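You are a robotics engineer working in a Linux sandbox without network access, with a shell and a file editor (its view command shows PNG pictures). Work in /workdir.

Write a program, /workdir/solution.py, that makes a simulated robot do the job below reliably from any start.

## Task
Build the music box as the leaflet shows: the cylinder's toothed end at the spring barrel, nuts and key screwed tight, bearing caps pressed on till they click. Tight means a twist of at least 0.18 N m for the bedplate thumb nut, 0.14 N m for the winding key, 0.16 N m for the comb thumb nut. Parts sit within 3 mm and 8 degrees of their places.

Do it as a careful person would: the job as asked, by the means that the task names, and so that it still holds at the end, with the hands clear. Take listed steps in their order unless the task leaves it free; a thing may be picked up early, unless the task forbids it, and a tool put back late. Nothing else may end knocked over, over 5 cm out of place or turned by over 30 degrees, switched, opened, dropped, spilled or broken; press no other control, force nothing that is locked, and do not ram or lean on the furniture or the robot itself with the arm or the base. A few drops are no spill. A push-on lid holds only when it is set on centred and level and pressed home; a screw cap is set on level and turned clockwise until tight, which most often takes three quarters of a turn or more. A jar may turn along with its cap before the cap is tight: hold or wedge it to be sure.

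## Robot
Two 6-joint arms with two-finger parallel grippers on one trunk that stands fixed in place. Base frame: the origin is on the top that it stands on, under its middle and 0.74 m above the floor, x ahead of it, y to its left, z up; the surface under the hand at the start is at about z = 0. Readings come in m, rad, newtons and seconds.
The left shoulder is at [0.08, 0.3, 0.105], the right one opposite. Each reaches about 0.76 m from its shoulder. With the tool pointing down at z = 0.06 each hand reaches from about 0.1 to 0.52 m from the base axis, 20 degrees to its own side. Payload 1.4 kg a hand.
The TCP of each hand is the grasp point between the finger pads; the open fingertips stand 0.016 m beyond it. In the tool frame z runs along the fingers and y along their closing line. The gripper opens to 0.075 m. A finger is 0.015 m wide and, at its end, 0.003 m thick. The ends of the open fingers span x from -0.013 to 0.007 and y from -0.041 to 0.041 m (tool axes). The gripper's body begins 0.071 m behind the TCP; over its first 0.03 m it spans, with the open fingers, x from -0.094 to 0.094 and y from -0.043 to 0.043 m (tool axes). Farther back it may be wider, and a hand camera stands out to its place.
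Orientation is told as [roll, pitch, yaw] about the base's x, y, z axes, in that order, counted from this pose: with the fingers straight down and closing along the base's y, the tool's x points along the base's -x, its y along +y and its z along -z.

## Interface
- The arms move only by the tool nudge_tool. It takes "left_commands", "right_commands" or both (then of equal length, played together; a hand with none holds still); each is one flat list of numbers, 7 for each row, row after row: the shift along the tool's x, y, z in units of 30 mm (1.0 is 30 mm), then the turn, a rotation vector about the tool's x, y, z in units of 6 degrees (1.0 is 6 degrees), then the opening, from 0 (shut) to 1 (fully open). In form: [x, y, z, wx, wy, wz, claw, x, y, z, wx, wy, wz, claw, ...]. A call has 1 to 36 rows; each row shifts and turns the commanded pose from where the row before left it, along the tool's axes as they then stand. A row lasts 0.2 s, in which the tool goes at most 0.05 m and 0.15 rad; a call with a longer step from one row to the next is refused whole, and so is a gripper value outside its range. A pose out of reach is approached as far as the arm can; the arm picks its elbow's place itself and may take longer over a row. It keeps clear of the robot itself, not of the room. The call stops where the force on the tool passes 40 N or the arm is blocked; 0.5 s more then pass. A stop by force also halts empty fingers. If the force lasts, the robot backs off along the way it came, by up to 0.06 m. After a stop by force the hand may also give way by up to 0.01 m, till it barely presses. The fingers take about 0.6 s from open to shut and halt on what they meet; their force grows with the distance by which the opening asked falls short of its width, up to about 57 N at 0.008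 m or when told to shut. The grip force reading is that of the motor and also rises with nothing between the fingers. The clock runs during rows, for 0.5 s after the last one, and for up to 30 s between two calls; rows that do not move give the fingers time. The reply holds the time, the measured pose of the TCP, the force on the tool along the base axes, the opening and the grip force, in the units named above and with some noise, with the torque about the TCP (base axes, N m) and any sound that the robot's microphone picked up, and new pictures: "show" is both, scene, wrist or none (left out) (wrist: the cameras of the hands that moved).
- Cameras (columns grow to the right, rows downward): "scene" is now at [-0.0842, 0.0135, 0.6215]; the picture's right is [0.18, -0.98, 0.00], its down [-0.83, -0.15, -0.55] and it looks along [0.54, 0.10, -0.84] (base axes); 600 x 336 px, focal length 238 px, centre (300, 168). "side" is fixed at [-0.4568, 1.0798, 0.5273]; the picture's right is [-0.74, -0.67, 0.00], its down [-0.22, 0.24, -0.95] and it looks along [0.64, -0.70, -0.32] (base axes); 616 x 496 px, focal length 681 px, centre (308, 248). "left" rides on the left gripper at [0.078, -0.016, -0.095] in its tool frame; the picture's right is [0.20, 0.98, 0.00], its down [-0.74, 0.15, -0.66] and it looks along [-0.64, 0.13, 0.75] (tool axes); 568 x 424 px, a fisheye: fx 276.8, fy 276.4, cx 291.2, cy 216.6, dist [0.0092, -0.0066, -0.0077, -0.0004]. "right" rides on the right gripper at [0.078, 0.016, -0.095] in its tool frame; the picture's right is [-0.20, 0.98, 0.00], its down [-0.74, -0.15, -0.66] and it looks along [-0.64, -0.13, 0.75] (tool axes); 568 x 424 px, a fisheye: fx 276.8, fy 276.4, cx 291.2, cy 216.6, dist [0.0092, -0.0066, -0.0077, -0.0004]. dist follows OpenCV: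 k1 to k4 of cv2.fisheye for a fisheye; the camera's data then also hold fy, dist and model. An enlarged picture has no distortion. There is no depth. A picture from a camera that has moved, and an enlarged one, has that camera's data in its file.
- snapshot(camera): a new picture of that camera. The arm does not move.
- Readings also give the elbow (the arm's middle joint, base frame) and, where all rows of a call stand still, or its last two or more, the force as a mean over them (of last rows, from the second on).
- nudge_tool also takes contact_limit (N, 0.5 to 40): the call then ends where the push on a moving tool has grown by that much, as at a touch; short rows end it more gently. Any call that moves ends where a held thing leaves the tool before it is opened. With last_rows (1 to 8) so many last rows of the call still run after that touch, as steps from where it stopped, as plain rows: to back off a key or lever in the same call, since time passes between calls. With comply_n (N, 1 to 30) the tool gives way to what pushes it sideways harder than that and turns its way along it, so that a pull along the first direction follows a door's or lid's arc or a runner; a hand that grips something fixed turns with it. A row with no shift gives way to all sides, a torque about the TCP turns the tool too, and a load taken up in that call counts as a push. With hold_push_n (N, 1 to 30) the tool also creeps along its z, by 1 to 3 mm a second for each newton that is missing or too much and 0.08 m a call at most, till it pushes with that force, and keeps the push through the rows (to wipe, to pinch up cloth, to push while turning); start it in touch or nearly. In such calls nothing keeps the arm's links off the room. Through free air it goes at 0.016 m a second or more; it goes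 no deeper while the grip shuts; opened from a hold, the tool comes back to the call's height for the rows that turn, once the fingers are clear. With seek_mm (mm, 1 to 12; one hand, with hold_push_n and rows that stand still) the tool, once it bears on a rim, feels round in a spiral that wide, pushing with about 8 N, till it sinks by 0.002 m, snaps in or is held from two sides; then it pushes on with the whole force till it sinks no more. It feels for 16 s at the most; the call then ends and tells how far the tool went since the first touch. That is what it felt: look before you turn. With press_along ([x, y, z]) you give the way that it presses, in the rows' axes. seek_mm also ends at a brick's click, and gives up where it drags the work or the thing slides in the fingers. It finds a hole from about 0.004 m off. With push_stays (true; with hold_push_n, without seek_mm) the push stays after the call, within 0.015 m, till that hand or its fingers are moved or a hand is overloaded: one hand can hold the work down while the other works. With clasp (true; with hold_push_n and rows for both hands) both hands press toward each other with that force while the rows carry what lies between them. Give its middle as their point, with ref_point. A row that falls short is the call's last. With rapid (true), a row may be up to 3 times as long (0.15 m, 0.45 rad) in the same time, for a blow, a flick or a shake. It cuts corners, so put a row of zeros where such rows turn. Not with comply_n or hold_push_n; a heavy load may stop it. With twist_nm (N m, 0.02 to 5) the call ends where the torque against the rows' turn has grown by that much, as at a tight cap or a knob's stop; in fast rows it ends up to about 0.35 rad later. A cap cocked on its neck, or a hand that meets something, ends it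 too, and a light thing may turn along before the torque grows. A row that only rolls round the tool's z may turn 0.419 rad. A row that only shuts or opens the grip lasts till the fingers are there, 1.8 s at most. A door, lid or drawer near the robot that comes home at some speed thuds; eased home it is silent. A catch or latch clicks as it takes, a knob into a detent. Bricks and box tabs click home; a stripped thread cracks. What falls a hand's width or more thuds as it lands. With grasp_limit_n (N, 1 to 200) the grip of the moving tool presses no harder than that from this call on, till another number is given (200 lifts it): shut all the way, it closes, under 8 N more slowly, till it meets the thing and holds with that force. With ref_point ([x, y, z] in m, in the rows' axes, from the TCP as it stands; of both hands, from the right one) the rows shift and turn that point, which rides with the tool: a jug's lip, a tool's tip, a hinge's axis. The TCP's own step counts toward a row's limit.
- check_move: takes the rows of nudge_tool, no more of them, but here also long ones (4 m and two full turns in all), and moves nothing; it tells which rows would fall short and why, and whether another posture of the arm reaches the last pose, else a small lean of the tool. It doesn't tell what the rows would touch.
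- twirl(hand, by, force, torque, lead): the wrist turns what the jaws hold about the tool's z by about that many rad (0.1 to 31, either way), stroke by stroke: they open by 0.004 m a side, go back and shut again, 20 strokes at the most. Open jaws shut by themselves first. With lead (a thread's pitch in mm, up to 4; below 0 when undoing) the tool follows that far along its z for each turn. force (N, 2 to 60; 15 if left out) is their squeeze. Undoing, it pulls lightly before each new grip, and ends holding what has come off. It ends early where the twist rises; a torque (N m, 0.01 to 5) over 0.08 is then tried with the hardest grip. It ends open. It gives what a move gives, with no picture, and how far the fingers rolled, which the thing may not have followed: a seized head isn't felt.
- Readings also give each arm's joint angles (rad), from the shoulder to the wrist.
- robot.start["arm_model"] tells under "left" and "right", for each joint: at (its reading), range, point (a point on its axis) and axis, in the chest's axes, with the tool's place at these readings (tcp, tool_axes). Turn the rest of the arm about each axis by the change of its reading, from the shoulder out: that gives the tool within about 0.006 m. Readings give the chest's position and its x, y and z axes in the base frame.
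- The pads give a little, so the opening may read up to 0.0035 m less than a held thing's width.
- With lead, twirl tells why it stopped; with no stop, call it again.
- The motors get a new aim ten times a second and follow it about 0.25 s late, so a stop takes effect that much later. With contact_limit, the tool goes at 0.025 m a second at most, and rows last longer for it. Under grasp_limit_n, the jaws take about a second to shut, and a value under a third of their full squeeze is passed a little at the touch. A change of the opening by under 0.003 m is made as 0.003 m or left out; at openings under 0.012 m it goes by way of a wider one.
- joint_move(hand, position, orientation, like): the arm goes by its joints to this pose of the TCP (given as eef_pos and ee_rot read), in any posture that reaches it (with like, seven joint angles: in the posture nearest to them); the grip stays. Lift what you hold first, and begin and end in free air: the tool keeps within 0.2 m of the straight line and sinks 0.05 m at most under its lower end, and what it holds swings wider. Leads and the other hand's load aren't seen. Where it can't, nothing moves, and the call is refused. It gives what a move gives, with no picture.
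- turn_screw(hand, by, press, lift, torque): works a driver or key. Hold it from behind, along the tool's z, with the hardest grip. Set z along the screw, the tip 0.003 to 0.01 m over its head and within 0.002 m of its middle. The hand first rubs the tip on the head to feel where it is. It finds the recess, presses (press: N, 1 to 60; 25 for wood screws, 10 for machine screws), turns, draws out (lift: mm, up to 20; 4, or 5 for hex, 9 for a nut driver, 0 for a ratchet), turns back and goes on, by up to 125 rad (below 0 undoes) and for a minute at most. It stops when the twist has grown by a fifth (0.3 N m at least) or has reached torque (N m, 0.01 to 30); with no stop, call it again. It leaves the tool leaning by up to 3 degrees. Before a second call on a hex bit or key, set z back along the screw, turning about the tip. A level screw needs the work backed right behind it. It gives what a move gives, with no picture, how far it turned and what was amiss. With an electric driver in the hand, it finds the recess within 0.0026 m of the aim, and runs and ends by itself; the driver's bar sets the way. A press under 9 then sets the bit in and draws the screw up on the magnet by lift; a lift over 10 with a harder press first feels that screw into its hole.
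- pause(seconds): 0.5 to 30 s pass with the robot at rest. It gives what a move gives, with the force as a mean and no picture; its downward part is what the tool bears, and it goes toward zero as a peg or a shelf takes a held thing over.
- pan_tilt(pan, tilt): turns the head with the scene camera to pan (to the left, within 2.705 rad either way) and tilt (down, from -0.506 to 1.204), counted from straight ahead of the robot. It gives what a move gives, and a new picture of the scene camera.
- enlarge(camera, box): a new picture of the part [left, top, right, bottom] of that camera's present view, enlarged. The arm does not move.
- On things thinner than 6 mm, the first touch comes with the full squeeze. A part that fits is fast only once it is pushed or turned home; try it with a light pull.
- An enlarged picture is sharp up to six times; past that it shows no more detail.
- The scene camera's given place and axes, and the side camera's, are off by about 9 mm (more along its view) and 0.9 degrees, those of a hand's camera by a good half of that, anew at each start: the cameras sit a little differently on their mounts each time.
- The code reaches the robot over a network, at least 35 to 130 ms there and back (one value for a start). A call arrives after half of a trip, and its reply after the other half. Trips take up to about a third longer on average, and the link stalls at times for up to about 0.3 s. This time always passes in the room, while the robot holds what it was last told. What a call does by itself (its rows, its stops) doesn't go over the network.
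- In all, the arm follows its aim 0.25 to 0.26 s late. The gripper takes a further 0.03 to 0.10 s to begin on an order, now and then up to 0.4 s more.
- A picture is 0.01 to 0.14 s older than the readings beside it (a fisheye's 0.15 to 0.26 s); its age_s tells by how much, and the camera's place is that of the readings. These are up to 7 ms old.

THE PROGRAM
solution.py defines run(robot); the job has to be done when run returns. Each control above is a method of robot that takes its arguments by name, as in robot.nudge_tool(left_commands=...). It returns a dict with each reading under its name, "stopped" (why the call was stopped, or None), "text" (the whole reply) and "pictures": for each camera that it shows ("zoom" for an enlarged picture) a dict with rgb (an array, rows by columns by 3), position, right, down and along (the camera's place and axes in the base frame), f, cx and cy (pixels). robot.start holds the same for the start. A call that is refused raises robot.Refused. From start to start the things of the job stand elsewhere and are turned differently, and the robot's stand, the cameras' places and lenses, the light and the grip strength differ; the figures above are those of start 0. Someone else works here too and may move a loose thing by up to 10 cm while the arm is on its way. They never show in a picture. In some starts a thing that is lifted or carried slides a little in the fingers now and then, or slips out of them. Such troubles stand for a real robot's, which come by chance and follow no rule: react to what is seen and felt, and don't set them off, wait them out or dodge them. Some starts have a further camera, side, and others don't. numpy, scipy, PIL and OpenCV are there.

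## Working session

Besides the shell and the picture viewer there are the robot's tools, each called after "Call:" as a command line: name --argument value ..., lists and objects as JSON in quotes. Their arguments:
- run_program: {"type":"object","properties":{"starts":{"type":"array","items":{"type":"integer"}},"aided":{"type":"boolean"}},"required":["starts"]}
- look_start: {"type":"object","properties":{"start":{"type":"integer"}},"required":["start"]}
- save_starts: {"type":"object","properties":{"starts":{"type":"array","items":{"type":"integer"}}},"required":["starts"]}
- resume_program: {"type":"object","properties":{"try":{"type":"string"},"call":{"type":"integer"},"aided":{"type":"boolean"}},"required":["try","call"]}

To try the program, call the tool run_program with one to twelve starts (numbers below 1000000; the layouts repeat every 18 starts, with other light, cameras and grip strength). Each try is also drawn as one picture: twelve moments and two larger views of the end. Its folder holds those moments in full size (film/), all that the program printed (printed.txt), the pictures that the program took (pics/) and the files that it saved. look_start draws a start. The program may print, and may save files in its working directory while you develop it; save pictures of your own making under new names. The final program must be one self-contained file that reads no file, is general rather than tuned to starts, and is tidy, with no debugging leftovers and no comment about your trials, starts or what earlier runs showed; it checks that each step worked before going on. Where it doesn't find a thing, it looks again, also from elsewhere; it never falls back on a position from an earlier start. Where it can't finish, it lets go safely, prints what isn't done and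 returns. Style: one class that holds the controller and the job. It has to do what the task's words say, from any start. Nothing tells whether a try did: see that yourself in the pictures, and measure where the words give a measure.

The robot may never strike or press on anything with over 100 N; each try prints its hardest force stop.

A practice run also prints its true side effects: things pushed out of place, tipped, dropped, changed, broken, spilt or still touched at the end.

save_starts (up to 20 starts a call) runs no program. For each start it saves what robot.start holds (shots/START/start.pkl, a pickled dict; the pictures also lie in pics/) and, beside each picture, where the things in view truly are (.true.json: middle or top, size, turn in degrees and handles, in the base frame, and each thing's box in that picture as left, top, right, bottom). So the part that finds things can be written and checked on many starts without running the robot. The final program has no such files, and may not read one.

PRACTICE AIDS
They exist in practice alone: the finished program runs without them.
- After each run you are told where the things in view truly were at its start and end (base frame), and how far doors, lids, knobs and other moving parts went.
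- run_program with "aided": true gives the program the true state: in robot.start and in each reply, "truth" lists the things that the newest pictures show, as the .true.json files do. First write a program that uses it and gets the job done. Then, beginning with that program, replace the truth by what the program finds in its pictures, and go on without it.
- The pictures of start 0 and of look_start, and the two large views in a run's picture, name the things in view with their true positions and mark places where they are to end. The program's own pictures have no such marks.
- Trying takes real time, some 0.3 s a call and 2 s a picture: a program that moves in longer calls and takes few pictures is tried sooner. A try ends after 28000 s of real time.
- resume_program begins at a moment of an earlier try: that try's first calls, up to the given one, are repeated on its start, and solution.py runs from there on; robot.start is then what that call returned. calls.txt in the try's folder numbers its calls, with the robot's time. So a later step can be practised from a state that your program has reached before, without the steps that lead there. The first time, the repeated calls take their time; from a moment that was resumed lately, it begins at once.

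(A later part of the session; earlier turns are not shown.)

```bash
cd /workdir && cat src/00_head.py src/10_geo.py src/20_shapes.py
```

```text
"""Builds the music box with two arms.

Every part is found by fitting its outline to the pictures. The same fits feed one Kalman filter that learns how the
arms and cameras differ from their readings. A planner chooses hand, grip and lean for each part, and sets the part
down in between where one grip cannot do. Each step is checked by eye and by feel, and repeated if it did not take.

Lengths are in m, except in the models, which are drawn in mm. A pose is a 4 x 4 matrix.
"""
import functools
import itertools
from types import SimpleNamespace as Record

import cv2
import numpy as np
from scipy.optimize import linear_sum_assignment
from scipy.spatial import ConvexHull
from scipy.spatial.transform import Rotation

# ---------------------------------------------------------------------------------------------------- poses

X, Y, Z = AXES = np.eye(3)
MM = 1e-3
DOWN = np.diag([-1.0, 1.0, -1.0])


def turn(vector):
    return cv2.Rodrigues(np.asarray(vector, float))[0]


def turn_vector(R):
    return Rotation.from_matrix(R).as_rotvec()


def spin(axis, angle):
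    """Turns about one of the three axes, for an angle or an array of them."""
    R, i, j = np.zeros(np.shape(angle) + (3, 3)), (axis + 1) % 3, (axis + 2) % 3
    R[..., axis, axis], R[..., j, i], R[..., i, j] = 1, np.sin(angle), -np.sin(angle)
    R[..., i, i] = R[..., j, j] = np.cos(angle)
    return R


def pose(R=AXES, p=(0, 0, 0)):
    M = np.zeros((np.shape(R)[:-2] or np.shape(p)[:-1]) + (4, 4))
    M[..., :3, :3], M[..., :3, 3], M[..., 3, 3] = R, p, 1
    return M


def at(x=0, y=0, z=0, yaw=0.0):
    """A pose from a place in mm and a turn about z."""
    return pose(turn(Z * yaw), np.array([x, y, z]) * MM)


def inv(M):
    return pose(M[:3, :3].T, -M[:3, :3].T @ M[:3, 3])


def apply(M, points):
    return np.asarray(points, float) @ M[:3, :3].T + M[:3, 3]


def shifted(M, step):
    return pose(M[..., :3, :3], M[..., :3, 3] + step)


def nudged(M, twist):
    """M shifted and turned along its own axes."""
    return M @ pose(turn(twist[3:]), twist[:3])


def gap(A, B):
    """The twist that takes A to B, along the axes of A."""
    D = inv(A) @ B
    return np.r_[D[:3, 3], turn_vector(D[:3, :3])]


def adjoint(M):
    """Carries a twist from the frame M into the frame that M is given in."""
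    R, out = M[:3, :3], np.zeros((6, 6))
    out[:3, :3] = out[3:, 3:] = R
    out[:3, 3:] = np.cross(M[:3, 3], R.T).T
    return out


def unit(v):
    return v / (np.linalg.norm(v, axis=-1, keepdims=True) + 1e-12)


def heading(angle):
    return np.array([np.cos(angle), np.sin(angle), 0.0])


def spread(*sigmas):
    return np.diag(np.square(np.hstack(sigmas)))


# ---------------------------------------------------------------------------------------------------- arms

SIDE = {'left': 1, 'right': -1}
WRIST_TO_TCP = np.array([0.044, 0.0, 0.1663])
HAND_BULK = np.array([[62, 0, -124], [-80, 0, -80], [0, 0, -10], [-52, 38, -72], [-52, -38, -72], [-15, 35, -65],
                      [-15, -35, -65]]) * MM
JOINT_LOW = np.array([-2.5, -1.53, 0.45, -1.53, -1.53, -2.05])
JOINT_HIGH = np.array([2.5, 2.05, 3.05, 1.53, 1.53, 2.05])


def arm_foot(hand):
    return np.array([0.06, 0.3 * SIDE[hand], 0.0])


def forward(hand, q):
    """The tool's pose, a point on each joint's axis, and those axes; for one set of angles or a stack of them."""
    q = np.moveaxis(q, -1, 0)
    swing = spin(2, q[0])
    foot = arm_foot(hand) + 0 * swing[..., 0]
    shoulder = foot + swing @ [0.02, 0, 0.105]
    elbow = shoulder + swing @ spin(1, q[1]) @ [0, 0, 0.264]
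    knuckle = elbow + swing @ spin(1, q[1] + q[2] - np.pi / 2) @ [0.245, 0, 0.06]
    pitched = swing @ spin(1, q[1] + q[2] + q[3] - np.pi)
    wrist = knuckle - 0.074 * pitched[..., 2]
    tilted = pitched @ spin(0, q[4])
    R = tilted @ spin(2, q[5]) @ DOWN
    axes = [swing[..., 2], swing[..., 1], swing[..., 1], swing[..., 1], pitched[..., 0], tilted[..., 2]]
    return pose(R, wrist + R @ WRIST_TO_TCP), np.stack([foot, shoulder, elbow, knuckle, wrist, wrist], -2), np.stack(axes, -2)


def jacobian(hand, q):
    """The tool's twist, along its own axes, for a turn of each joint."""
    G, points, axes = forward(hand, q)
    return np.vstack([(np.cross(axes, G[:3, 3] - points) @ G[:3, :3]).T, (axes @ G[:3, :3]).T])


def inverse(hand, G):
    """The joint angles for one tool pose or a stack of them; nan where it is out of reach."""
    R = G[..., :3, :3]
    wrist = G[..., :3, 3] - R @ WRIST_TO_TCP - arm_foot(hand)
    swing = np.arctan2(wrist[..., 1], wrist[..., 0])
    M, c, s = R @ DOWN, np.cos(swing)[..., None], np.sin(swing)[..., None]
    out, across = c * M[..., 0, :] + s * M[..., 1, :], c * M[..., 1, :] - s * M[..., 0, :]
    pitch = np.arctan2(out[..., 2], M[..., 2, 2])
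    x = np.hypot(wrist[..., 0], wrist[..., 1]) + 0.074 * np.sin(pitch) - 0.02
    z = wrist[..., 2] + 0.074 * np.cos(pitch) - 0.105
    upper, fore = 0.264, np.hypot(0.245, 0.06)
    cosine = (x * x + z * z - upper ** 2 - fore ** 2) / (2 * upper * fore)
    bend = np.arccos(np.where(np.abs(cosine) <= 1, cosine, np.nan))
    lift = np.arctan2(x, z) - np.arctan2(fore * np.sin(bend), upper + fore * np.cos(bend))
    elbow = bend + np.arctan2(0.06, 0.245)
    return np.stack([swing, lift, elbow, pitch + np.pi - lift - elbow, np.arcsin(np.clip(-across[..., 2], -1, 1)),
                     np.arctan2(across[..., 0], across[..., 1])], -1)


def joint_room(q):
    """How far the joints are from their limits; below zero where they are past them."""
    return np.nan_to_num(np.minimum(q - JOINT_LOW, JOINT_HIGH - q), nan=-1.0).min(-1)


def comfort(hand, q):
    """The room to the joints' limits, but less for a stretched arm and for a hand near its own upper arm or column."""
    G, points, _ = forward(hand, np.nan_to_num(q))
    corners = HAND_BULK @ np.swapaxes(G[..., :3, :3], -1, -2) + G[..., None, :3, 3]
    room = np.fmin(joint_room(q), 0.3 * (q[..., 2] - JOINT_LOW[2]))
    for start, way, radius in ((1, points[..., 2, :] - points[..., 1, :], 0.085), (0, 0.1 * Z, 0.1)):
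        away, way = corners - points[..., start, None, :], way[..., None, :]
        along = np.clip((away * way).sum(-1) / (way * way).sum(-1), 0, 1)
        room = np.minimum(room, 6 * (np.linalg.norm(away - way * along[..., None], axis=-1).min(-1) - radius))
    return room


def tool_pose(place, yaw, lean=0.0):
    """Fingers down with the camera behind them as seen along yaw; lean tips them toward yaw."""
    return pose(turn(Z * yaw) @ turn(-Y * lean) @ DOWN, place)


def read_pose(reply, hand):
    return pose(Rotation.from_euler('xyz', reply[hand + '_ee_rot']).as_matrix() @ DOWN, reply[hand + '_eef_pos'])


def read_joints(reply, hand):
    """The joint angles that best agree with both the joints' and the tool's readings."""
    a, side, weights = reply[hand + '_joint angles'], SIDE[hand], np.repeat([10.0, 1.0], 3)
    q = np.array([-side * a[0], a[1], a[3], a[4], side * (a[5] - np.pi / 2), side * a[6]])
    J = jacobian(hand, q) * weights[:, None]
    return q + np.linalg.solve(J.T @ J + np.eye(6), J.T @ (weights * gap(forward(hand, q)[0], read_pose(reply, hand))))
# ---------------------------------------------------------------------------------------------------- shapes
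# A shape has convex solids, as rows of planes, and samples along its edges. A sample holds its place, its direction,
# the normals of its two faces, the radius of its rounding, its weights as an outline and as a crease, and how much
# brightness counts beside colour. A sample on a turned surface has no faces: it holds its place on the axis, the axis,
# the slope of the surface and the radius, and finds its own place for each view.


def shape(edges=(), solids=()):
    return Record(edges=np.vstack([np.zeros((0, 16)), *edges]), solids=list(solids))


def join(*pieces):
    return shape([piece.edges for piece in pieces], [solid for piece in pieces for solid in piece.solids])


def placed(piece, M):
    edges, R, p = piece.edges.copy(), M[:3, :3], M[:3, 3]
    faced = edges[:, 6:9].any(1)
    edges[:, 0:3], edges[:, 3:6] = apply(M, edges[:, 0:3]), edges[:, 3:6] @ R.T
    edges[faced, 6:12] = (edges[faced, 6:12].reshape(-1, 3) @ R.T).reshape(-1, 6)
    return shape([edges], [np.c_[s[:, :3] @ R.T, s[:, 3] + s[:, :3] @ R.T @ p] for s in piece.solids])


def samples(points, along, face, other_face, rounding, outline, crease, luma=1.0):
    columns = [points * MM, along, face, other_face, np.multiply(rounding, MM), outline, crease, luma]
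    return np.hstack([np.broadcast_to(c, (len(points), k)) for c, k in zip(columns, (3, 3, 3, 3, 1, 1, 1, 1))])


def hull(points):
    planes = np.unique(ConvexHull(np.array(points) * MM).equations.round(6), axis=0)
    return shape(solids=[planes * [1, 1, 1, -1]])


def line(start, end, face, other_face, outline=1.0, crease=0.0, rounding=0.0, count=6):
    start, end = np.array(start, float), np.array(end, float)
    points = start + np.outer((np.arange(count) + 0.5) / count, end - start)
    return shape([samples(points, unit(end - start), unit(np.array(face)), unit(np.array(other_face)),
                          rounding, outline, crease)])


def box(low, high, counts=(0, 0, 0), rounding=0.0, outline=1.0, crease=0.0, foot=1.0):
    low, high = np.array(low, float), np.array(high, float)
    middle, half = (low + high) / 2, (high - low) / 2 - rounding
    pieces = [shape(solids=[np.c_[np.vstack([AXES, -AXES]), (np.r_[high, -low] - 0.3 * rounding) * MM]])]
    for a, first, second in itertools.product(range(3), (1, -1), (1, -1)):
        face, other_face = first * AXES[(a + 1) % 3], second * AXES[(a + 2) % 3]
        centre, reach = middle + (face + other_face) * half, AXES[a] * half
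        weight = outline * (foot if (face + other_face)[2] < 0 else 1.0)
        if counts[a]:
            pieces.append(line(centre - reach, centre + reach, face, other_face, weight, crease, rounding, counts[a]))
    return join(*pieces)


def rim(radius, z, count=24, rounding=0.0, outline=1.0, crease=1.0, up=1, hole=False):
    """The round edge of a face that looks up or down."""
    out = np.array([heading(a) for a in (np.arange(count) + 0.5) * 2 * np.pi / count])
    side = -1 if hole else 1
    points = out * (radius - side * rounding) + Z * (z - up * rounding)
    return shape([samples(points, np.cross(Z, out), Z * up, out * side, rounding, outline, crease)])


def lathe(*profile):
    """The round edges of a turned part. Its profile runs from the underside out, up and in again; each point is a
    radius, a height, and, for an edge, its weights as an outline and as a crease."""
    edges = []
    for before, (radius, z, outline, crease), after in zip(profile, profile[1:], profile[2:]):
        count = int(8.5 + 2 * radius)
        out = np.array([heading(a) for a in (np.arange(count) + 0.5) * 2 * np.pi / count])
        faces = [unit(out * (b[1] - a[1]) - Z * (b[0] - a[0])) for a, b in ((before, (radius, z)), ((radius, z), after))]
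        if outline or crease:
            edges.append(samples(out * radius + Z * z, np.cross(Z, out), *faces, 0, outline, crease))
    return shape(edges)


def turned(profile, count=4, outline=1.0, luma=1.0):
    """A convex solid of revolution about z from its (radius, z) profile, listed upward."""
    edges = []
    for ((r0, z0), (r1, z1)), side in itertools.product(zip(profile, profile[1:]), (1, -1)):
        share = (np.arange(count) + 0.5) / max(count, 1)
        edges.append(samples(np.outer(z0 + (z1 - z0) * share, Z), Z, 0, [(r0 - r1) / (z1 - z0), side, 0],
                             (r0 + (r1 - r0) * share)[:, None], outline, 0, luma))
    ring = [heading(a) for a in np.arange(10) * np.pi / 5]
    return shape(edges, hull([r * out + Z * z for r, z in profile for out in ring]).solids)


def rod(radius, z0, z1, count=4, outline=1.0, luma=1.0):
    return turned([(radius, z0), (radius, z1)], count, outline, luma)


def outline_of(piece, eye):
    """Where the samples lie as seen from eye, their directions, their outward normals and their weights."""
    E = piece.edges
    points, along, face, other_face = E[:, 0:3].copy(), E[:, 3:6].copy(), E[:, 6:9], E[:, 9:12]
    sight = eye - points
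    view = unit(sight)
    front, other_front = (face * view).sum(1) > 0, (other_face * view).sum(1) > 0
    across = np.cross(along, view)
    normal = unit(across) * np.where(((face + other_face) * across).sum(1) < 0, -1, 1)[:, None]
    crease = front & other_front
    normal[crease] = unit(face + other_face)[crease]
    weight = np.where(crease, E[:, 14], E[:, 13]) * (front | other_front) * (np.linalg.norm(across, axis=1) > 0.2)
    smooth = ~face.any(1)
    points[~smooth] += normal[~smooth] * E[~smooth, 12:13]
    axis, slope, side, radius = along[smooth], E[smooth, 9], E[smooth, 10], E[smooth, 12]
    rise = (sight[smooth] * axis).sum(1)
    flat = sight[smooth] - axis * rise[:, None]
    cosine = (radius - slope * rise) / (np.linalg.norm(flat, axis=1) + 1e-9)
    sine = side * np.sqrt(1 - np.clip(cosine, -1, 1) ** 2)
    out = unit(flat) * cosine[:, None] + np.cross(axis, unit(flat)) * sine[:, None]
    points[smooth] += out * radius[:, None]
    normal[smooth] = unit(out + axis * slope[:, None])
    along[smooth] = unit(np.cross(normal[smooth], eye - points[smooth]))
    weight[smooth] = E[smooth, 13] * (np.abs(cosine) < 0.995)
    return points, along, normal, weight


def hidden(solids, points, eye, margin):
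    """Which points have a solid, grown by margin, between them and the eye."""
    out, sight = np.zeros(len(points), bool), eye - points
    for solid in solids:
        rate = sight @ solid[:, :3].T
        share = (solid[:, 3] + margin - points @ solid[:, :3].T) / np.where(np.abs(rate) < 1e-12, 1e-12, rate)
        out |= np.where(rate < 0, share, 0).max(1).clip(0, None) < np.where(rate < 0, 1, share).min(1).clip(None, 1)
    return out


def clearance(solids, points):
    """About how far each point lies outside the solids."""
    out = np.full(points.shape[:-1], 1.0)
    for solid in solids:
        out = np.minimum(out, (points @ solid[:, :3].T - solid[:, 3]).max(-1))
    return out
```

```bash
cd /workdir && cat src/30_vision.py src/35_models.py src/40_parts.py
```

```text
# ---------------------------------------------------------------------------------------------------- pictures


def camera_pose(picture):
    U, _, V = np.linalg.svd(np.c_[picture['right'], picture['down'], picture['along']])
    return pose(U @ V, picture['position'])


def make_view(picture):
    lab = cv2.cvtColor(np.asarray(picture['rgb'], np.float32) / 255, cv2.COLOR_RGB2Lab)
    return Record(rgb=picture['rgb'], lab=cv2.GaussianBlur(lab * np.float32([1, 1.5, 1]), (0, 0), 0.8),
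                  focus=np.array([picture['f'], picture.get('fy', picture['f'])]),
                  centre=np.array([picture['cx'], picture['cy']]), size=np.array(lab.shape[1::-1]),
                  bend=picture['dist'] if picture.get('model') == 'fisheye' else None, slopes={},
                  tones=None, likeness={})


def fisheye_gain(view, angle):
    return np.polyval([*view.bend[::-1], 1.0], angle * angle)


def project(view, points):
    """Pixels of points that are given in the camera's frame."""
    if view.bend is None:
        return view.centre + view.focus * points[..., :2] / np.maximum(points[..., 2:], 1e-6)
    radius = np.linalg.norm(points[..., :2], axis=-1, keepdims=True) + 1e-12
    angle = np.arctan2(radius, points[..., 2:])
    return view.centre + view.focus * points[..., :2] * angle * fisheye_gain(view, angle) / radius


def rays(view, pixels):
    flat = (pixels - view.centre) / view.focus
    radius = np.linalg.norm(flat, axis=-1, keepdims=True) + 1e-12
    angle = np.arctan(radius) if view.bend is None else radius
    for _ in range(0 if view.bend is None else 6):
        angle = radius / fisheye_gain(view, angle)
    return np.concatenate([flat / radius * np.sin(angle), np.cos(angle)], -1)


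def in_picture(view, points, border=5):
    pixels = project(view, points)
    inside = (pixels > border).all(-1) & (pixels < view.size - border).all(-1) & (points[..., 2] > 0.02)
    return inside if view.bend is None else inside & (np.linalg.norm(pixels - view.centre, axis=-1) < 275 - border)


def visible_edges(piece, M, view, cover=()):
    """The samples that show of a shape at M; M and the covering solids are given in the camera's frame."""
    eye = inv(M)[:3, 3]
    points, along, normal, weight = outline_of(piece, eye)
    keep = np.flatnonzero((weight > 0) & in_picture(view, apply(M, points)))
    keep = keep[~hidden(piece.solids, points[keep], eye, -0.0003)]
    keep = keep[~hidden(cover, apply(M, points[keep]), np.zeros(3), 0.001)]
    seen = apply(M, points[keep])
    pixels = project(view, seen)
    rate = np.stack([(project(view, seen + M[:3, k] * 1e-5) - pixels) * 1e5 for k in range(3)], -1)
    across = unit(np.einsum('nij,nj->ni', rate, along[keep]))[:, ::-1] * [-1, 1]
    gain = np.einsum('ni,nij->nj', across, rate)
    sign = np.where((gain * normal[keep]).sum(1) < 0, -1, 1)[:, None]
    return Record(index=keep, points=points[keep], pixels=pixels, across=across * sign, gain=gain * sign,
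                  weight=weight[keep], luma=piece.edges[keep, 15])


def pick_colours(image, pixels):
    flat = (pixels.reshape(len(pixels), -1, 2) - 0.5).clip(-1e4, 1e4).astype(np.float32)
    values = cv2.remap(image, flat, None, cv2.INTER_LINEAR, borderMode=cv2.BORDER_REPLICATE)
    return values.reshape(pixels.shape[:-1] + image.shape[2:])


def match_edges(view, edges, reach, likely=0.0, leeway=1e3):
    """How far across each sample the picture has an edge, within reach pixels, and how clear that edge is.
    Edges count for less the more they lie beyond leeway from the likely offset."""
    steps = np.arange(-reach - 2, reach + 3)
    along = edges.across[:, ::-1] * [1, -1]
    strips = pick_colours(view.lab, edges.pixels[:, None, None] + edges.across[:, None, None] * steps[:, None]
                          + along[:, None, None] * np.array([-1.5, 0, 1.5])[:, None, None])
    strips[..., 0] *= edges.luma[:, None, None]
    mean = strips.mean(1)
    slope = np.linalg.norm(mean[:, 2:] - mean[:, :-2], axis=-1) / 2
    grain = np.linalg.norm(strips[:, 2, 2:-2] - strips[:, 0, 2:-2], axis=-1) / 3
    middle = slope[:, 1:-1]
    peaks = (middle >= slope[:, :-2]) & (middle > slope[:, 2:]) & (middle > 1.5 * grain) & (middle > 0.7)
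    clear = peaks * middle / (middle + 4) * np.exp(-0.5 * ((steps[2:-2, None] - likely) / leeway).T ** 4)
    best, row = (clear * np.exp(-0.5 * (steps[2:-2] / (0.9 * reach)) ** 2)).argmax(1), np.arange(len(clear))
    before, peak, after = slope[row, best], slope[row, best + 1], slope[row, best + 2]
    fine = np.clip(0.5 * (before - after) / np.minimum(before - 2 * peak + after, -1e-6), -0.5, 0.5)
    return steps[2:-2][best] + fine, clear[row, best]


def pixel_doubt(edges, doubt):
    """How each sample moves across the picture for a twist of the shape, and how far it may be off."""
    J = np.c_[edges.gain, np.cross(edges.points, edges.gain)]
    return J, np.sqrt(np.einsum('ni,ij,nj->n', J, doubt, J))


def fit_pose(piece, views, expected, doubt, cover=(), start=None, reaches=(10, 6, 4, 3, 2, 2)):
    """Fits a shape's pose in the camera's frame to its edges in the views, of which the last is the finest;
    doubt is the covariance of expected."""
    M, prior = expected if start is None else start, np.linalg.inv(doubt)
    for widest in reaches:
        found, away, step = [], gap(expected, M), np.zeros(6)
        for view in views:
            edges, reach = visible_edges(piece, M, view, cover), widest if view is views[-1] else 2
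            if len(edges.weight):
                J, sigma = pixel_doubt(edges, doubt)
                found.append(np.c_[J, *match_edges(view, edges, reach, -J @ away, 3 * sigma + 1), edges.weight, reach + 0 * sigma])
        if not found:
            return Record(pose=M, share=0.0, count=0.0, surprise=0.0)
        J, (offset, clear, weight, reach) = np.vstack(found)[:, :6], np.vstack(found)[:, 6:].T
        for scale in (1.0, 0.6, 0.4, 0.3):
            trust = weight * clear / (1 + ((offset - J @ step) / np.maximum(scale * reach, 0.6)) ** 2) ** 2
            trust /= np.maximum(1.0, reach / 3) ** 2
            information = J.T @ (J * trust[:, None])
            step = np.linalg.solve(information + prior, J.T @ (trust * offset) - prior @ away)
        M, left = nudged(M, step), offset - J @ step
    share = (weight * (clear > 0.15) * (np.abs(left) < 1.2)).sum() / weight.sum()
    return Record(pose=M, share=share, count=weight.sum(), surprise=np.sqrt((away + step) @ prior @ (away + step)),
                  information=information, pull=J.T @ (trust * left))


def edge_strengths(view, blur):
    """For eight directions, how much of an edge each pixel is."""
    if blur not in view.slopes:
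        soft = cv2.GaussianBlur(view.lab, (0, 0), blur)
        dx, dy = (cv2.Sobel(soft, -1, *order, scale=blur / 8) for order in ((1, 0), (0, 1)))
        xx, xy, yy = (dx * dx).sum(-1), (dx * dy).sum(-1), (dy * dy).sum(-1)
        slopes = np.array([np.sqrt(np.abs(c * c * xx + 2 * c * s * xy + s * s * yy), dtype=np.float32)
                           for c, s, _ in map(heading, np.arange(8) * np.pi / 8)])
        slopes = np.maximum(slopes - np.roll(slopes, 4, 0), 0)
        view.slopes[blur] = slopes / (slopes + 4)
    return view.slopes[blur]


def slide_search(piece, M, view, reach, cover=(), blur=2.0):
    """Slides the outline over the picture by up to reach pixels; gives the best score and the pose that goes with it."""
    edges = visible_edges(piece, M, view, cover)
    if len(edges.weight) < 4:
        return 0.0, M
    steps = np.arange(-int(reach / blur), int(reach / blur) + 1) * blur
    way = np.round(np.arctan2(edges.across[:, 1], edges.across[:, 0]) * 8 / np.pi).astype(int) % 8
    u, v = ((edges.pixels[:, k, None] + steps).astype(int).clip(0, view.size[k] - 1) for k in (0, 1))
    score = np.einsum('n,nij->ij', edges.weight / edges.weight.sum(),
                      edge_strengths(view, blur)[way[:, None, None], v[:, :, None], u[:, None, :]])
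    row, column = np.unravel_index(score.argmax(), score.shape)
    middle = apply(M, edges.points.mean(0))
    aim = rays(view, project(view, middle) + [steps[column], steps[row]])
    return score[row, column], pose(turn(np.cross(unit(middle), aim))) @ M


# ---------------------------------------------------------------------------------------------------- models
# Each part is drawn as it sits in the box: x to the right, y away from the robot, z up from its underside.


def stud(x, y, radius, z0, z1, count=8):
    return placed(join(rod(radius, z0, z1 - 1.2, count, luma=0.1), rim(radius - 0.5, z1, 10, 0.5, crease=0)), at(x, y))


def base_shape(long=144.2, wide=94.2, top=23.0, edge=4.0, stud_y=-57.0, stud_r=3.1, stud_top=42.3, left=-62.0, middle=0.0,
               right=56.0, post_y=67.0, post_r=5.75, shoulder=69.0, pin_r=2.45, pin_top=97.5):
    post = join(rod(post_r, top, shoulder - 1, 10), rim(post_r, shoulder, 12, 1.0, crease=0),
                rod(pin_r, shoulder, pin_top - 1.5, 8, luma=0.3), rim(pin_r, pin_top, 6, 1.5, crease=0))
    return join(box((-long, -wide, 0), (long, wide, top), (60, 40, 3), edge, foot=0.3),
                *[stud(x, stud_y, stud_r, top, stud_top) for x in (-100, 100)],
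                *[placed(post, at(x, post_y)) for x in (left, middle, right)])


def bedplate_shape(wide=53.0, top=5.0, hole_y=-37.0, hole_r=3.7, block_x=50.0, block_near=-48.1, block_far=-26.0,
                   block_top=27.9, stud_x=37.0, stud_r=2.5, stud_top=51.9, arbor_x=-101.0, arbor_y=27.0, arbor_r=3.5,
                   thread_r=3.0, arbor_top=42.0, post_x=66.0, post_y=13.0, post_thick=4.9, post_wide=14.0, post_top=45.0,
                   slot=4.8, floor=25.2, pocket_x=101.0, pocket_y=27.0, pocket_out=14.5, pocket_in=11.7, pocket_top=13.0):
    faint = dict(rounding=0.6, outline=0.5, crease=0.2, foot=0.3)
    post = join(box((-post_thick, -post_wide, top), (post_thick, post_wide, floor), (2, 5, 5), **faint),
                *[box((-post_thick, y0, floor), (post_thick, y1, post_top), (3, 3, 5), **faint)
                  for y0, y1 in ((-post_wide, -slot), (slot, post_wide))])
    wall = box((pocket_in, -pocket_out, top), (pocket_out, pocket_out, pocket_top), (0, 7, 0), 0.3, 0.5, 0.2, 0.3)
    return join(box((-126, -wide, 0), (126, wide, top), (60, 26, 0), crease=1, foot=0),
                box((-block_x, block_near, top), (block_x, block_far, block_top), (20, 6, 5), **faint),
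                *[placed(rim(hole_r, top, 14, hole=True), at(100 * side, hole_y)) for side in (-1, 1)],
                *[stud(stud_x * side, hole_y, stud_r, block_top, stud_top) for side in (-1, 1)],
                *[placed(post, at(post_x * side, post_y)) for side in (-1, 1)],
                placed(rod(arbor_r, top, 29, 5, 0.5), at(arbor_x, arbor_y)), stud(arbor_x, arbor_y, thread_r, 29, arbor_top, 5),
                *[placed(wall, at(pocket_x, pocket_y, 0, k * np.pi / 2)) for k in range(4)])


def nut_shape(radius=11.53, neck=7.0, hole=2.75, under=7.0, top=18.0, bevel=0.6, mouth=0.6, rib=0.35, foot=0.5):
    return join(lathe((0, 0), (neck - foot, 0, 0.5, 0), (neck, foot, 0.5, 0), (neck, under, 0, 0), (radius - bevel, under, 0.7, 0),
                      (radius, under + bevel, 0.7, 0), (radius, top - bevel, 1, 0.4), (radius - bevel, top, 1, 0.7),
                      (hole + mouth, top, 1, 0.4), (hole, top - mouth, 1, 0.7), (hole, 0)),
                rod(radius + rib, under + bevel, top - bevel, 4, 0.5), rod(neck, foot, under, 4, 0.7))


def cylinder_shape(drum=15.0, gear_r=19.5, gear_in=-50.0, gear_out=-56.0, disc_r=18.5, disc_in=50.0, disc_out=56.0,
                   collar_r=7.0, collar=59.5, axle_r=4.0, end=70.4):
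    wheels = [join(rod(r, z0, z1, 1, 0.5), rim(r, z1, 24, 0.4, weight, weight), rim(r, z0, 24, 0.4, weight, weight, -1))
              for r, z0, z1, weight in ((gear_r, gear_out, gear_in, 0.4), (disc_r, disc_in, disc_out, 1.0))]
    axle = join(rod(collar_r, disc_out, collar, 2), rim(collar_r, collar, 12, 0.3, crease=0.3), rod(axle_r, collar, end, 4),
                rim(axle_r, end, 12, 0.5, crease=0))
    return placed(join(rod(drum, gear_in, disc_in, 30, 0.6), *wheels, axle, placed(axle, pose(DOWN))), pose(turn(Y * np.pi / 2)))


def cap_shape(thick=8.3, long=17.25, top=14.85, waist=6.0, edge=2.0, skirt_thick=8.65, skirt_long=17.35, hem=1.6):
    return join(box((-thick, -long, waist), (thick, long, top), (8, 14, 4), edge, foot=0.5),
                box((-skirt_thick, -skirt_long, 0), (skirt_thick, skirt_long, waist), (8, 14, 5), hem))


def comb_shape(long=50.0, near=-11.0, far=11.0, top=12.0, hole_x=37.0, hole=3.1, teeth_x=48.5, tips=33.0, teeth_top=2.0):
    return join(box((-long, near, 0), (long, far, top), (30, 8, 2), 0.4, crease=0.7, foot=0.15),
                box((-teeth_x, far, 0), (teeth_x, tips, teeth_top), (16, 5, 0), 0, 0.3, 0, 0),
                *[placed(rim(hole, top, 16, hole=True), at(hole_x * side)) for side in (-1, 1)])


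def governor_shape(half=11.0, top=30.0, pin=2.0, pin_top=47.3, edge=1.2):
    return join(box((-half, -half, 0), (half, half, top), (12, 12, 12), edge, crease=0.3, foot=0.5),
                rod(pin, top, pin_top - pin, 8), rim(pin, pin_top, 10, 0.9 * pin, crease=0))


def barrel_shape(radius=22.03, top=24.0, hole=4.03, bevel=0.6, mouth=0.6, foot=0.4):
    return join(lathe((0, 0), (radius - foot, 0, 0.4, 0), (radius, foot, 0.4, 0), (radius, top - bevel, 1, 0.4),
                      (radius - bevel, top, 1, 0.4), (hole + mouth, top, 1, 0.4), (hole, top - mouth, 1, 1), (hole, 0)),
                rod(radius, foot, top - bevel, 6))


def fan_shape(hub=6.5, top=14.0, hole=2.35, span=20.0, thick=1.0, tall=7.0, level=7.0, bevel=0.6, mouth=0.6, edge=0.3):
    blade = box((hub - 1, -thick, level - tall), (span, thick, level + tall), (10, 0, 8), edge)
    return join(lathe((0, 0), (hub - 0.4, 0, 0.5, 0), (hub, 0.4, 0.5, 0), (hub, top - bevel, 1, 0.7), (hub - bevel, top, 1, 0.3),
                      (hole + mouth, top, 1, 0.3), (hole, top - mouth, 1, 1), (hole, 0)),
                rod(hub, 0.4, top - bevel, 5), blade, placed(blade, at(yaw=np.pi)))


def key_shape(hub=7.08, neck=13.8, crown=24.0, hole=3.3, root=5.3, span=21.0, thick=2.2, under=12.0, top=27.9, edge=1.7,
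              bevel=0.5, cone=1.55, waist=15.3):
    wing = box((root, -thick, under), (span, thick, top), (10, 0, 10), edge)
    edges = lathe((hole, neck), (hole, bevel, 1, 1), (hole + bevel, 0, 1, 0.3), (hub - bevel, 0, 1, 0.5), (hub, bevel, 1, 0.5),
                  (hub, neck - bevel, 0.5, 0.5), (hub - cone, neck, 0, 0), (hub, waist, 0.5, 0.5),
                  (hub, crown - cone, 1, 1), (hub - cone, crown, 1, 1), (0, crown))
    return join(edges, rod(hub, bevel, crown - cone, 10), wing, placed(wing, at(yaw=np.pi)))


def bell_shape(radius, lip=2.0, knob=7.0, top=26.0, hole=2.78, root=16.0):
    angles = np.linspace(0, np.arccos(knob / radius), 7)
    dome = list(zip(radius * np.cos(angles), lip + (root - lip) * np.sin(angles) / np.sin(angles[-1])))
    return join(turned(dome, 2, 0.4), rim(radius, 0, 40, 0.5, 0.4, 0, -1), rod(knob, root, top, 4, 0.6),
                lathe((radius, root), (knob, root, 0, 1.5), (knob, top, 2, 2), (hole, top, 1, 1), (hole, 0)))


def finger_edges(width):
    """The edges of both fingers as the hand's camera sees them, in the tool's frame."""
    pieces = []
    for side in (1, -1):
        outer = [(x, side * (width / 2 + y), z) for x, y, z in ((7, 3.2, 15), (7.14, 7.84, -11.1), (7.37, 24, -50))]
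        inner = [(x, side * (width / 2 - 0.39 + (16 - z) * 0.0536), z)
                 for x, z in ((-2.05, 15), (-16.8, 2.5), (-43.3, -28), (7, 14), (7.37, -40))]
        pieces += [line(a, b, X, (0, side, 0.3), count=16) for a, b in zip(outer, outer[1:])]
        pieces += [line(a, b, -side * Y, Z - X, count=12) for a, b in zip(inner[:2], inner[1:3])]
        pieces += [line(*inner[3:], X, -side * Y, crease=0.2, count=16),
                   line((7, side * (width / 2 + 0.6), 16), (7, side * (width / 2 + 1.8), 16), X, Z, 2.0, count=2)]
    return join(*pieces)


def hand_corners(width):
    """The corners of the hand's convex pieces in the tool's frame: fingertips, fingers, body and camera."""
    levels = [(16, -3, 3.2), (3, -17, 5.7), (-11, -29, 7.9), (-36, -55, 18), (-55, -94, 27), (-71, -94, 35)]
    rings = {side: [[(x, side * (width / 2 + y), z) for x in (back, 7.2) for y in (0, thick)] for z, back, thick in levels]
             for side in (1, -1)}
    pieces = [sum(rings[side][a:b], []) for a, b in ((0, 3), (2, 4), (3, 6)) for side in (1, -1)]
    pieces.append(list(itertools.product((-115, 10), (-50, 50), (-71, -110))))
    pieces.append(list(itertools.product((-90, 0), (-45, 45), (-110, -200))))
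    pieces.append([(x, y, z) for x, z in ((68, -118), (80, -92), (96, -100), (112, -122), (88, -144)) for y in (-32, 32)])
    return [np.array(piece, float) for piece in pieces]


# ---------------------------------------------------------------------------------------------------- the parts

FULL_OPENING = 0.075
CLEAR = 0.016
CARRY, NO_WAY = 3.0, 60.0
PITCH = 0.001
TURNING_LEAN = np.radians(14)
LEANS = (0, 10, -10, 20, -20, 30, -30, 40)
ROW_UNITS = np.repeat([0.03, np.radians(6)], 3)
BACKLASH = np.array([4.5, 1.5, 0.5, 0.7, 1.5, 2.2]) * 1e-3
STIFFNESS = np.array([80.0, 80, 80, 10, 10, 10])
SLACK = np.array([2.5, 2.0, 2.0, 3.0, 2.5, 3.0]) * 1e-3
LINK = np.vstack([AXES, -AXES]) * 55
CELL = 0.005
TABLE = np.stack(np.meshgrid(np.arange(-30, 160), np.arange(-200, 200), 0, indexing='ij'), -1)[:, :, 0] * CELL

# Colours as log(R / G), log(B / G) and log(G), less those of the table: the middle and the spread of each.
COLOURS = {'wood': ((0.62, 0.05, -0.75), (0.14, 0.14, 0.45)), 'tan': ((0.34, -0.27, -0.1), (0.06, 0.13, 0.4)),
           'orange': ((0.66, -0.55, -0.7), (0.12, 0.22, 0.5)), 'brass': ((0.36, -0.7, -0.3), (0.09, 0.28, 0.6)),
           'red': ((0.8, 0.18, -0.5), (0.15, 0.13, 0.45)), 'black': ((0.12, 0.33, -1.0), (0.09, 0.16, 0.35)),
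           'steel': ((0.16, 0.27, 0.25), (0.07, 0.1, 0.35))}


def solid_model(piece, points=None):
    """Adds to a shape the surface points and the bounding sphere that collision checks use."""
    if points is None:
        points = np.vstack([outline_of(piece, eye)[0] for eye in ([1, 0.2, 1], [-0.2, 1, 1])])
        points = points[np.unique((points / 0.004).round(), axis=0, return_index=True)[1]]
    middle = (points.min(0) + points.max(0)) / 2
    return Record(**vars(piece), points=points, middle=middle, radius=np.linalg.norm(points - middle, axis=1).max())


@functools.cache
def hand_model(width):
    pieces = hand_corners(width)
    tips = [np.linspace(a, b, 5) for piece in pieces[:4] for a, b in zip(piece, piece[4:])]
    return solid_model(join(*map(hull, pieces)), np.unique(np.vstack(pieces + tips), axis=0) * MM)


def distance(model, M, other, N):
    """About how far two solid models are apart, up to 0.05."""
    if np.linalg.norm(apply(M, model.middle) - apply(N, other.middle)) > model.radius + other.radius + 0.05:
        return 0.05
    return min(0.05, clearance(other.solids, apply(inv(N) @ M, model.points)).min(),
               clearance(model.solids, apply(inv(M) @ N, other.points)).min())


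def resting(thing, M):
    """The pose nearest to M in which a thing can rest on the table."""
    up, height = max(((like[:3, :3] @ rest[2, :3], rest[2, 3]) for rest in thing.rests for like in thing.likes),
                     key=lambda way: way[0] @ M[2, :3])
    axis = np.cross(up, M[2, :3])
    return pose(M[:3, :3] @ turn(unit(axis) * np.arctan2(np.linalg.norm(axis), up @ M[2, :3])), [*M[:2, 3], height])


def reversal(thing, M):
    """The half turn about the upright through its middle, for a thing at M, in its own frame."""
    return pose(p=thing.model.middle) @ pose(turn(np.pi * M[2, :3])) @ pose(p=-thing.model.middle)


def paced(aims, pace):
    """Rows along the poses in aims, all but the first, as long as pace allows, and shorter toward the end."""
    steps = np.array([gap(a, b) for a, b in zip(aims, aims[1:])])
    cost = np.maximum(np.linalg.norm(steps[:, :3], axis=1) / 0.042, np.linalg.norm(steps[:, 3:], axis=1) / 0.135) / pace
    marks = np.r_[0, np.cumsum(cost + 1e-9)]
    stops = marks[-1] - np.r_[0, 0.3, np.arange(0.9, marks[-1], 1.0)]
    rows = []
    for stop in stops[stops > 0][::-1]:
        k = min(np.searchsorted(marks, stop) - 1, len(steps) - 1)
        rows.append(nudged(aims[k], steps[k] * (stop - marks[k]) / (marks[k + 1] - marks[k])))
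    return rows


def fewest_joints(J, miss, scatter=0.0025):
    """The joint steps that best take out miss, where every joint that is moved adds its own scatter."""
    best = (np.inf, None)
    for used in itertools.product((False, True), repeat=6):
        step, columns = np.zeros(6), J[:, list(used)]
        if any(used):
            step[list(used)] = np.linalg.lstsq(columns, miss, rcond=None)[0]
            best = min(best, (np.sum((miss - J @ step) ** 2) + np.sum((scatter * columns) ** 2), step), key=lambda b: b[0])
    return best[1]


FIXTURES = solid_model(join(rod(52, 0, 46), rim(52, 46), rod(40, 46, 98), rim(40, 98),
                            placed(rod(26, 0, 450, 30), pose(turn(-0.4 * Y), [0.012, 0, 0.07])),
                            *[placed(join(box((-38, -102, 0), (38, 102, 6), (4, 10, 0)), rod(45, 0, 150, 8)), at(60, y))
                              for y in (-300, 300)]))
LEAFLET = solid_model(placed(box((-235, 0, -50), (235, 120, 340), (30, 4, 24)), pose(turn(-0.35 * X), 0.14 * Y)))


def yaws(count):
    return pose(spin(2, np.arange(count) * 2 * np.pi / count))


def grips(width, height, ways=(0,), y=0, leans=LEANS, depth=3, final=True):
    """Ways to hold a part by the point at y and height, with the fingertips depth beyond it; final ones may seat it."""
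    return [Record(pose=tool_pose(np.array([0, y, height]) * MM, np.radians(way), np.radians(lean)) @ at(z=depth - 16),
                   point=np.array([0, y, height]) * MM, width=width * MM, final=final)
            for way in ways for lean in leans]


def make_things():
    def thing(kind, piece, colour, likes, holds, rests=(at(),), weight=0.0, wobble=0.0):
        """likes: the turns that leave it looking the same; rests: the ways in which it can lie on the table;
        wobble: how far it may be tipped from them."""
        model = solid_model(piece)
        holds = [grip for grip in holds if distance(hand_model(round((grip.width + CLEAR) / MM)), grip.pose, model, at()) > 0]
        return Record(kind=kind, model=model, colour=colour, likes=likes, grips=holds, rests=rests, weight=weight, wobble=wobble,
                      state='lost', host=None, home=None)

    rolls = pose(spin(0, np.radians(np.arange(0, 360, 15))))
    lying = pose(spin(0, np.pi / 2), np.array([0, 14, 7]) * MM)
    by_wings = [grip for leans, depth in (((55, -55, 70, -70, 90, -90, 110, -110, 125, -125), 4.5), ((-41,), 1.5))
                for grip in grips(42, 21, (90,), leans=leans, depth=depth, final=False)]
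    things = [thing('base', base_shape(), 'wood', yaws(1), [], [at(z=6)]),
              thing('bedplate', bedplate_shape(), 'tan', yaws(1), grips(22, 12, (0, 180), -37), weight=8.0),
              thing('cylinder', cylinder_shape(), 'brass', rolls, grips(30, -3, (0, 180)), [at(z=18.4)]),
              thing('comb', comb_shape(), 'steel', yaws(1), grips(22, 7.5, (0, 180))),
              thing('governor', governor_shape(), 'black', yaws(4), grips(22, 18)),
              thing('barrel', barrel_shape(), 'orange', yaws(24), grips(44, 9)),
              thing('fan', fan_shape(), 'brass', yaws(2), grips(13, 7)),
              thing('key', key_shape(), 'steel', yaws(2), grips(14, 17) + by_wings, [lying, at()], wobble=0.1)]
    for _ in range(2):
        things += [thing('bedplate nut', nut_shape(13.0, 7.3, 3.33), 'black', yaws(24), grips(26, 11)),
                   thing('cap', cap_shape(), 'red', yaws(2), grips(17, 8, (90,)) + grips(35, 8)),
                   thing('comb nut', nut_shape(), 'brass', yaws(24), grips(23, 11))]
    things += [thing(size + ' bell', bell_shape(radius), 'steel', yaws(24), grips(14, 21))
               for size, radius in (('large', 25), ('middle', 21.5), ('small', 18))]
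    for number, one in enumerate(things):
        one.name = (one.kind, number)
    return things


def step(kind, host, seat, depth, torque=0.0, click=False, free=False):
    """One step of the leaflet. depth: how far over its seat a part first meets its host; free: any turn about z will do."""
    return Record(kind=kind, host=host, seat=seat, depth=depth * MM, torque=torque, click=click, free=free,
                  stop=0.006 if torque else 0.004 if click else 0.0, thing=None, rise=None)


def make_steps():
    sides = (-1, 1)
    return [step('bedplate', 'base', at(0, -20, 23), 19.3),
            *[step('bedplate nut', 'base', at(100 * side, -57, 28), 14.3, 0.18) for side in sides],
            step('cylinder', 'bedplate', at(0, 13, 29.3), 19),
            *[step('cap', 'bedplate', at(66 * side, 13, 39), 6, click=True) for side in sides],
            step('comb', 'bedplate', at(0, -37, 28), 24),
            *[step('comb nut', 'bedplate', at(37 * side, -37, 40), 12, 0.16) for side in sides],
            step('governor', 'bedplate', at(101, 27, 5), 8), step('barrel', 'bedplate', at(-101, 27, 5), 37),
            step('fan', 'governor', at(0, 0, 30), 17, free=True),
            step('key', 'bedplate', at(-101, 27, 29), 13, 0.14, free=True),
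            *[step(size + ' bell', 'base', at(x, 67, 69), 28.5) for size, x in (('large', -62), ('middle', 0), ('small', 56))]]
```

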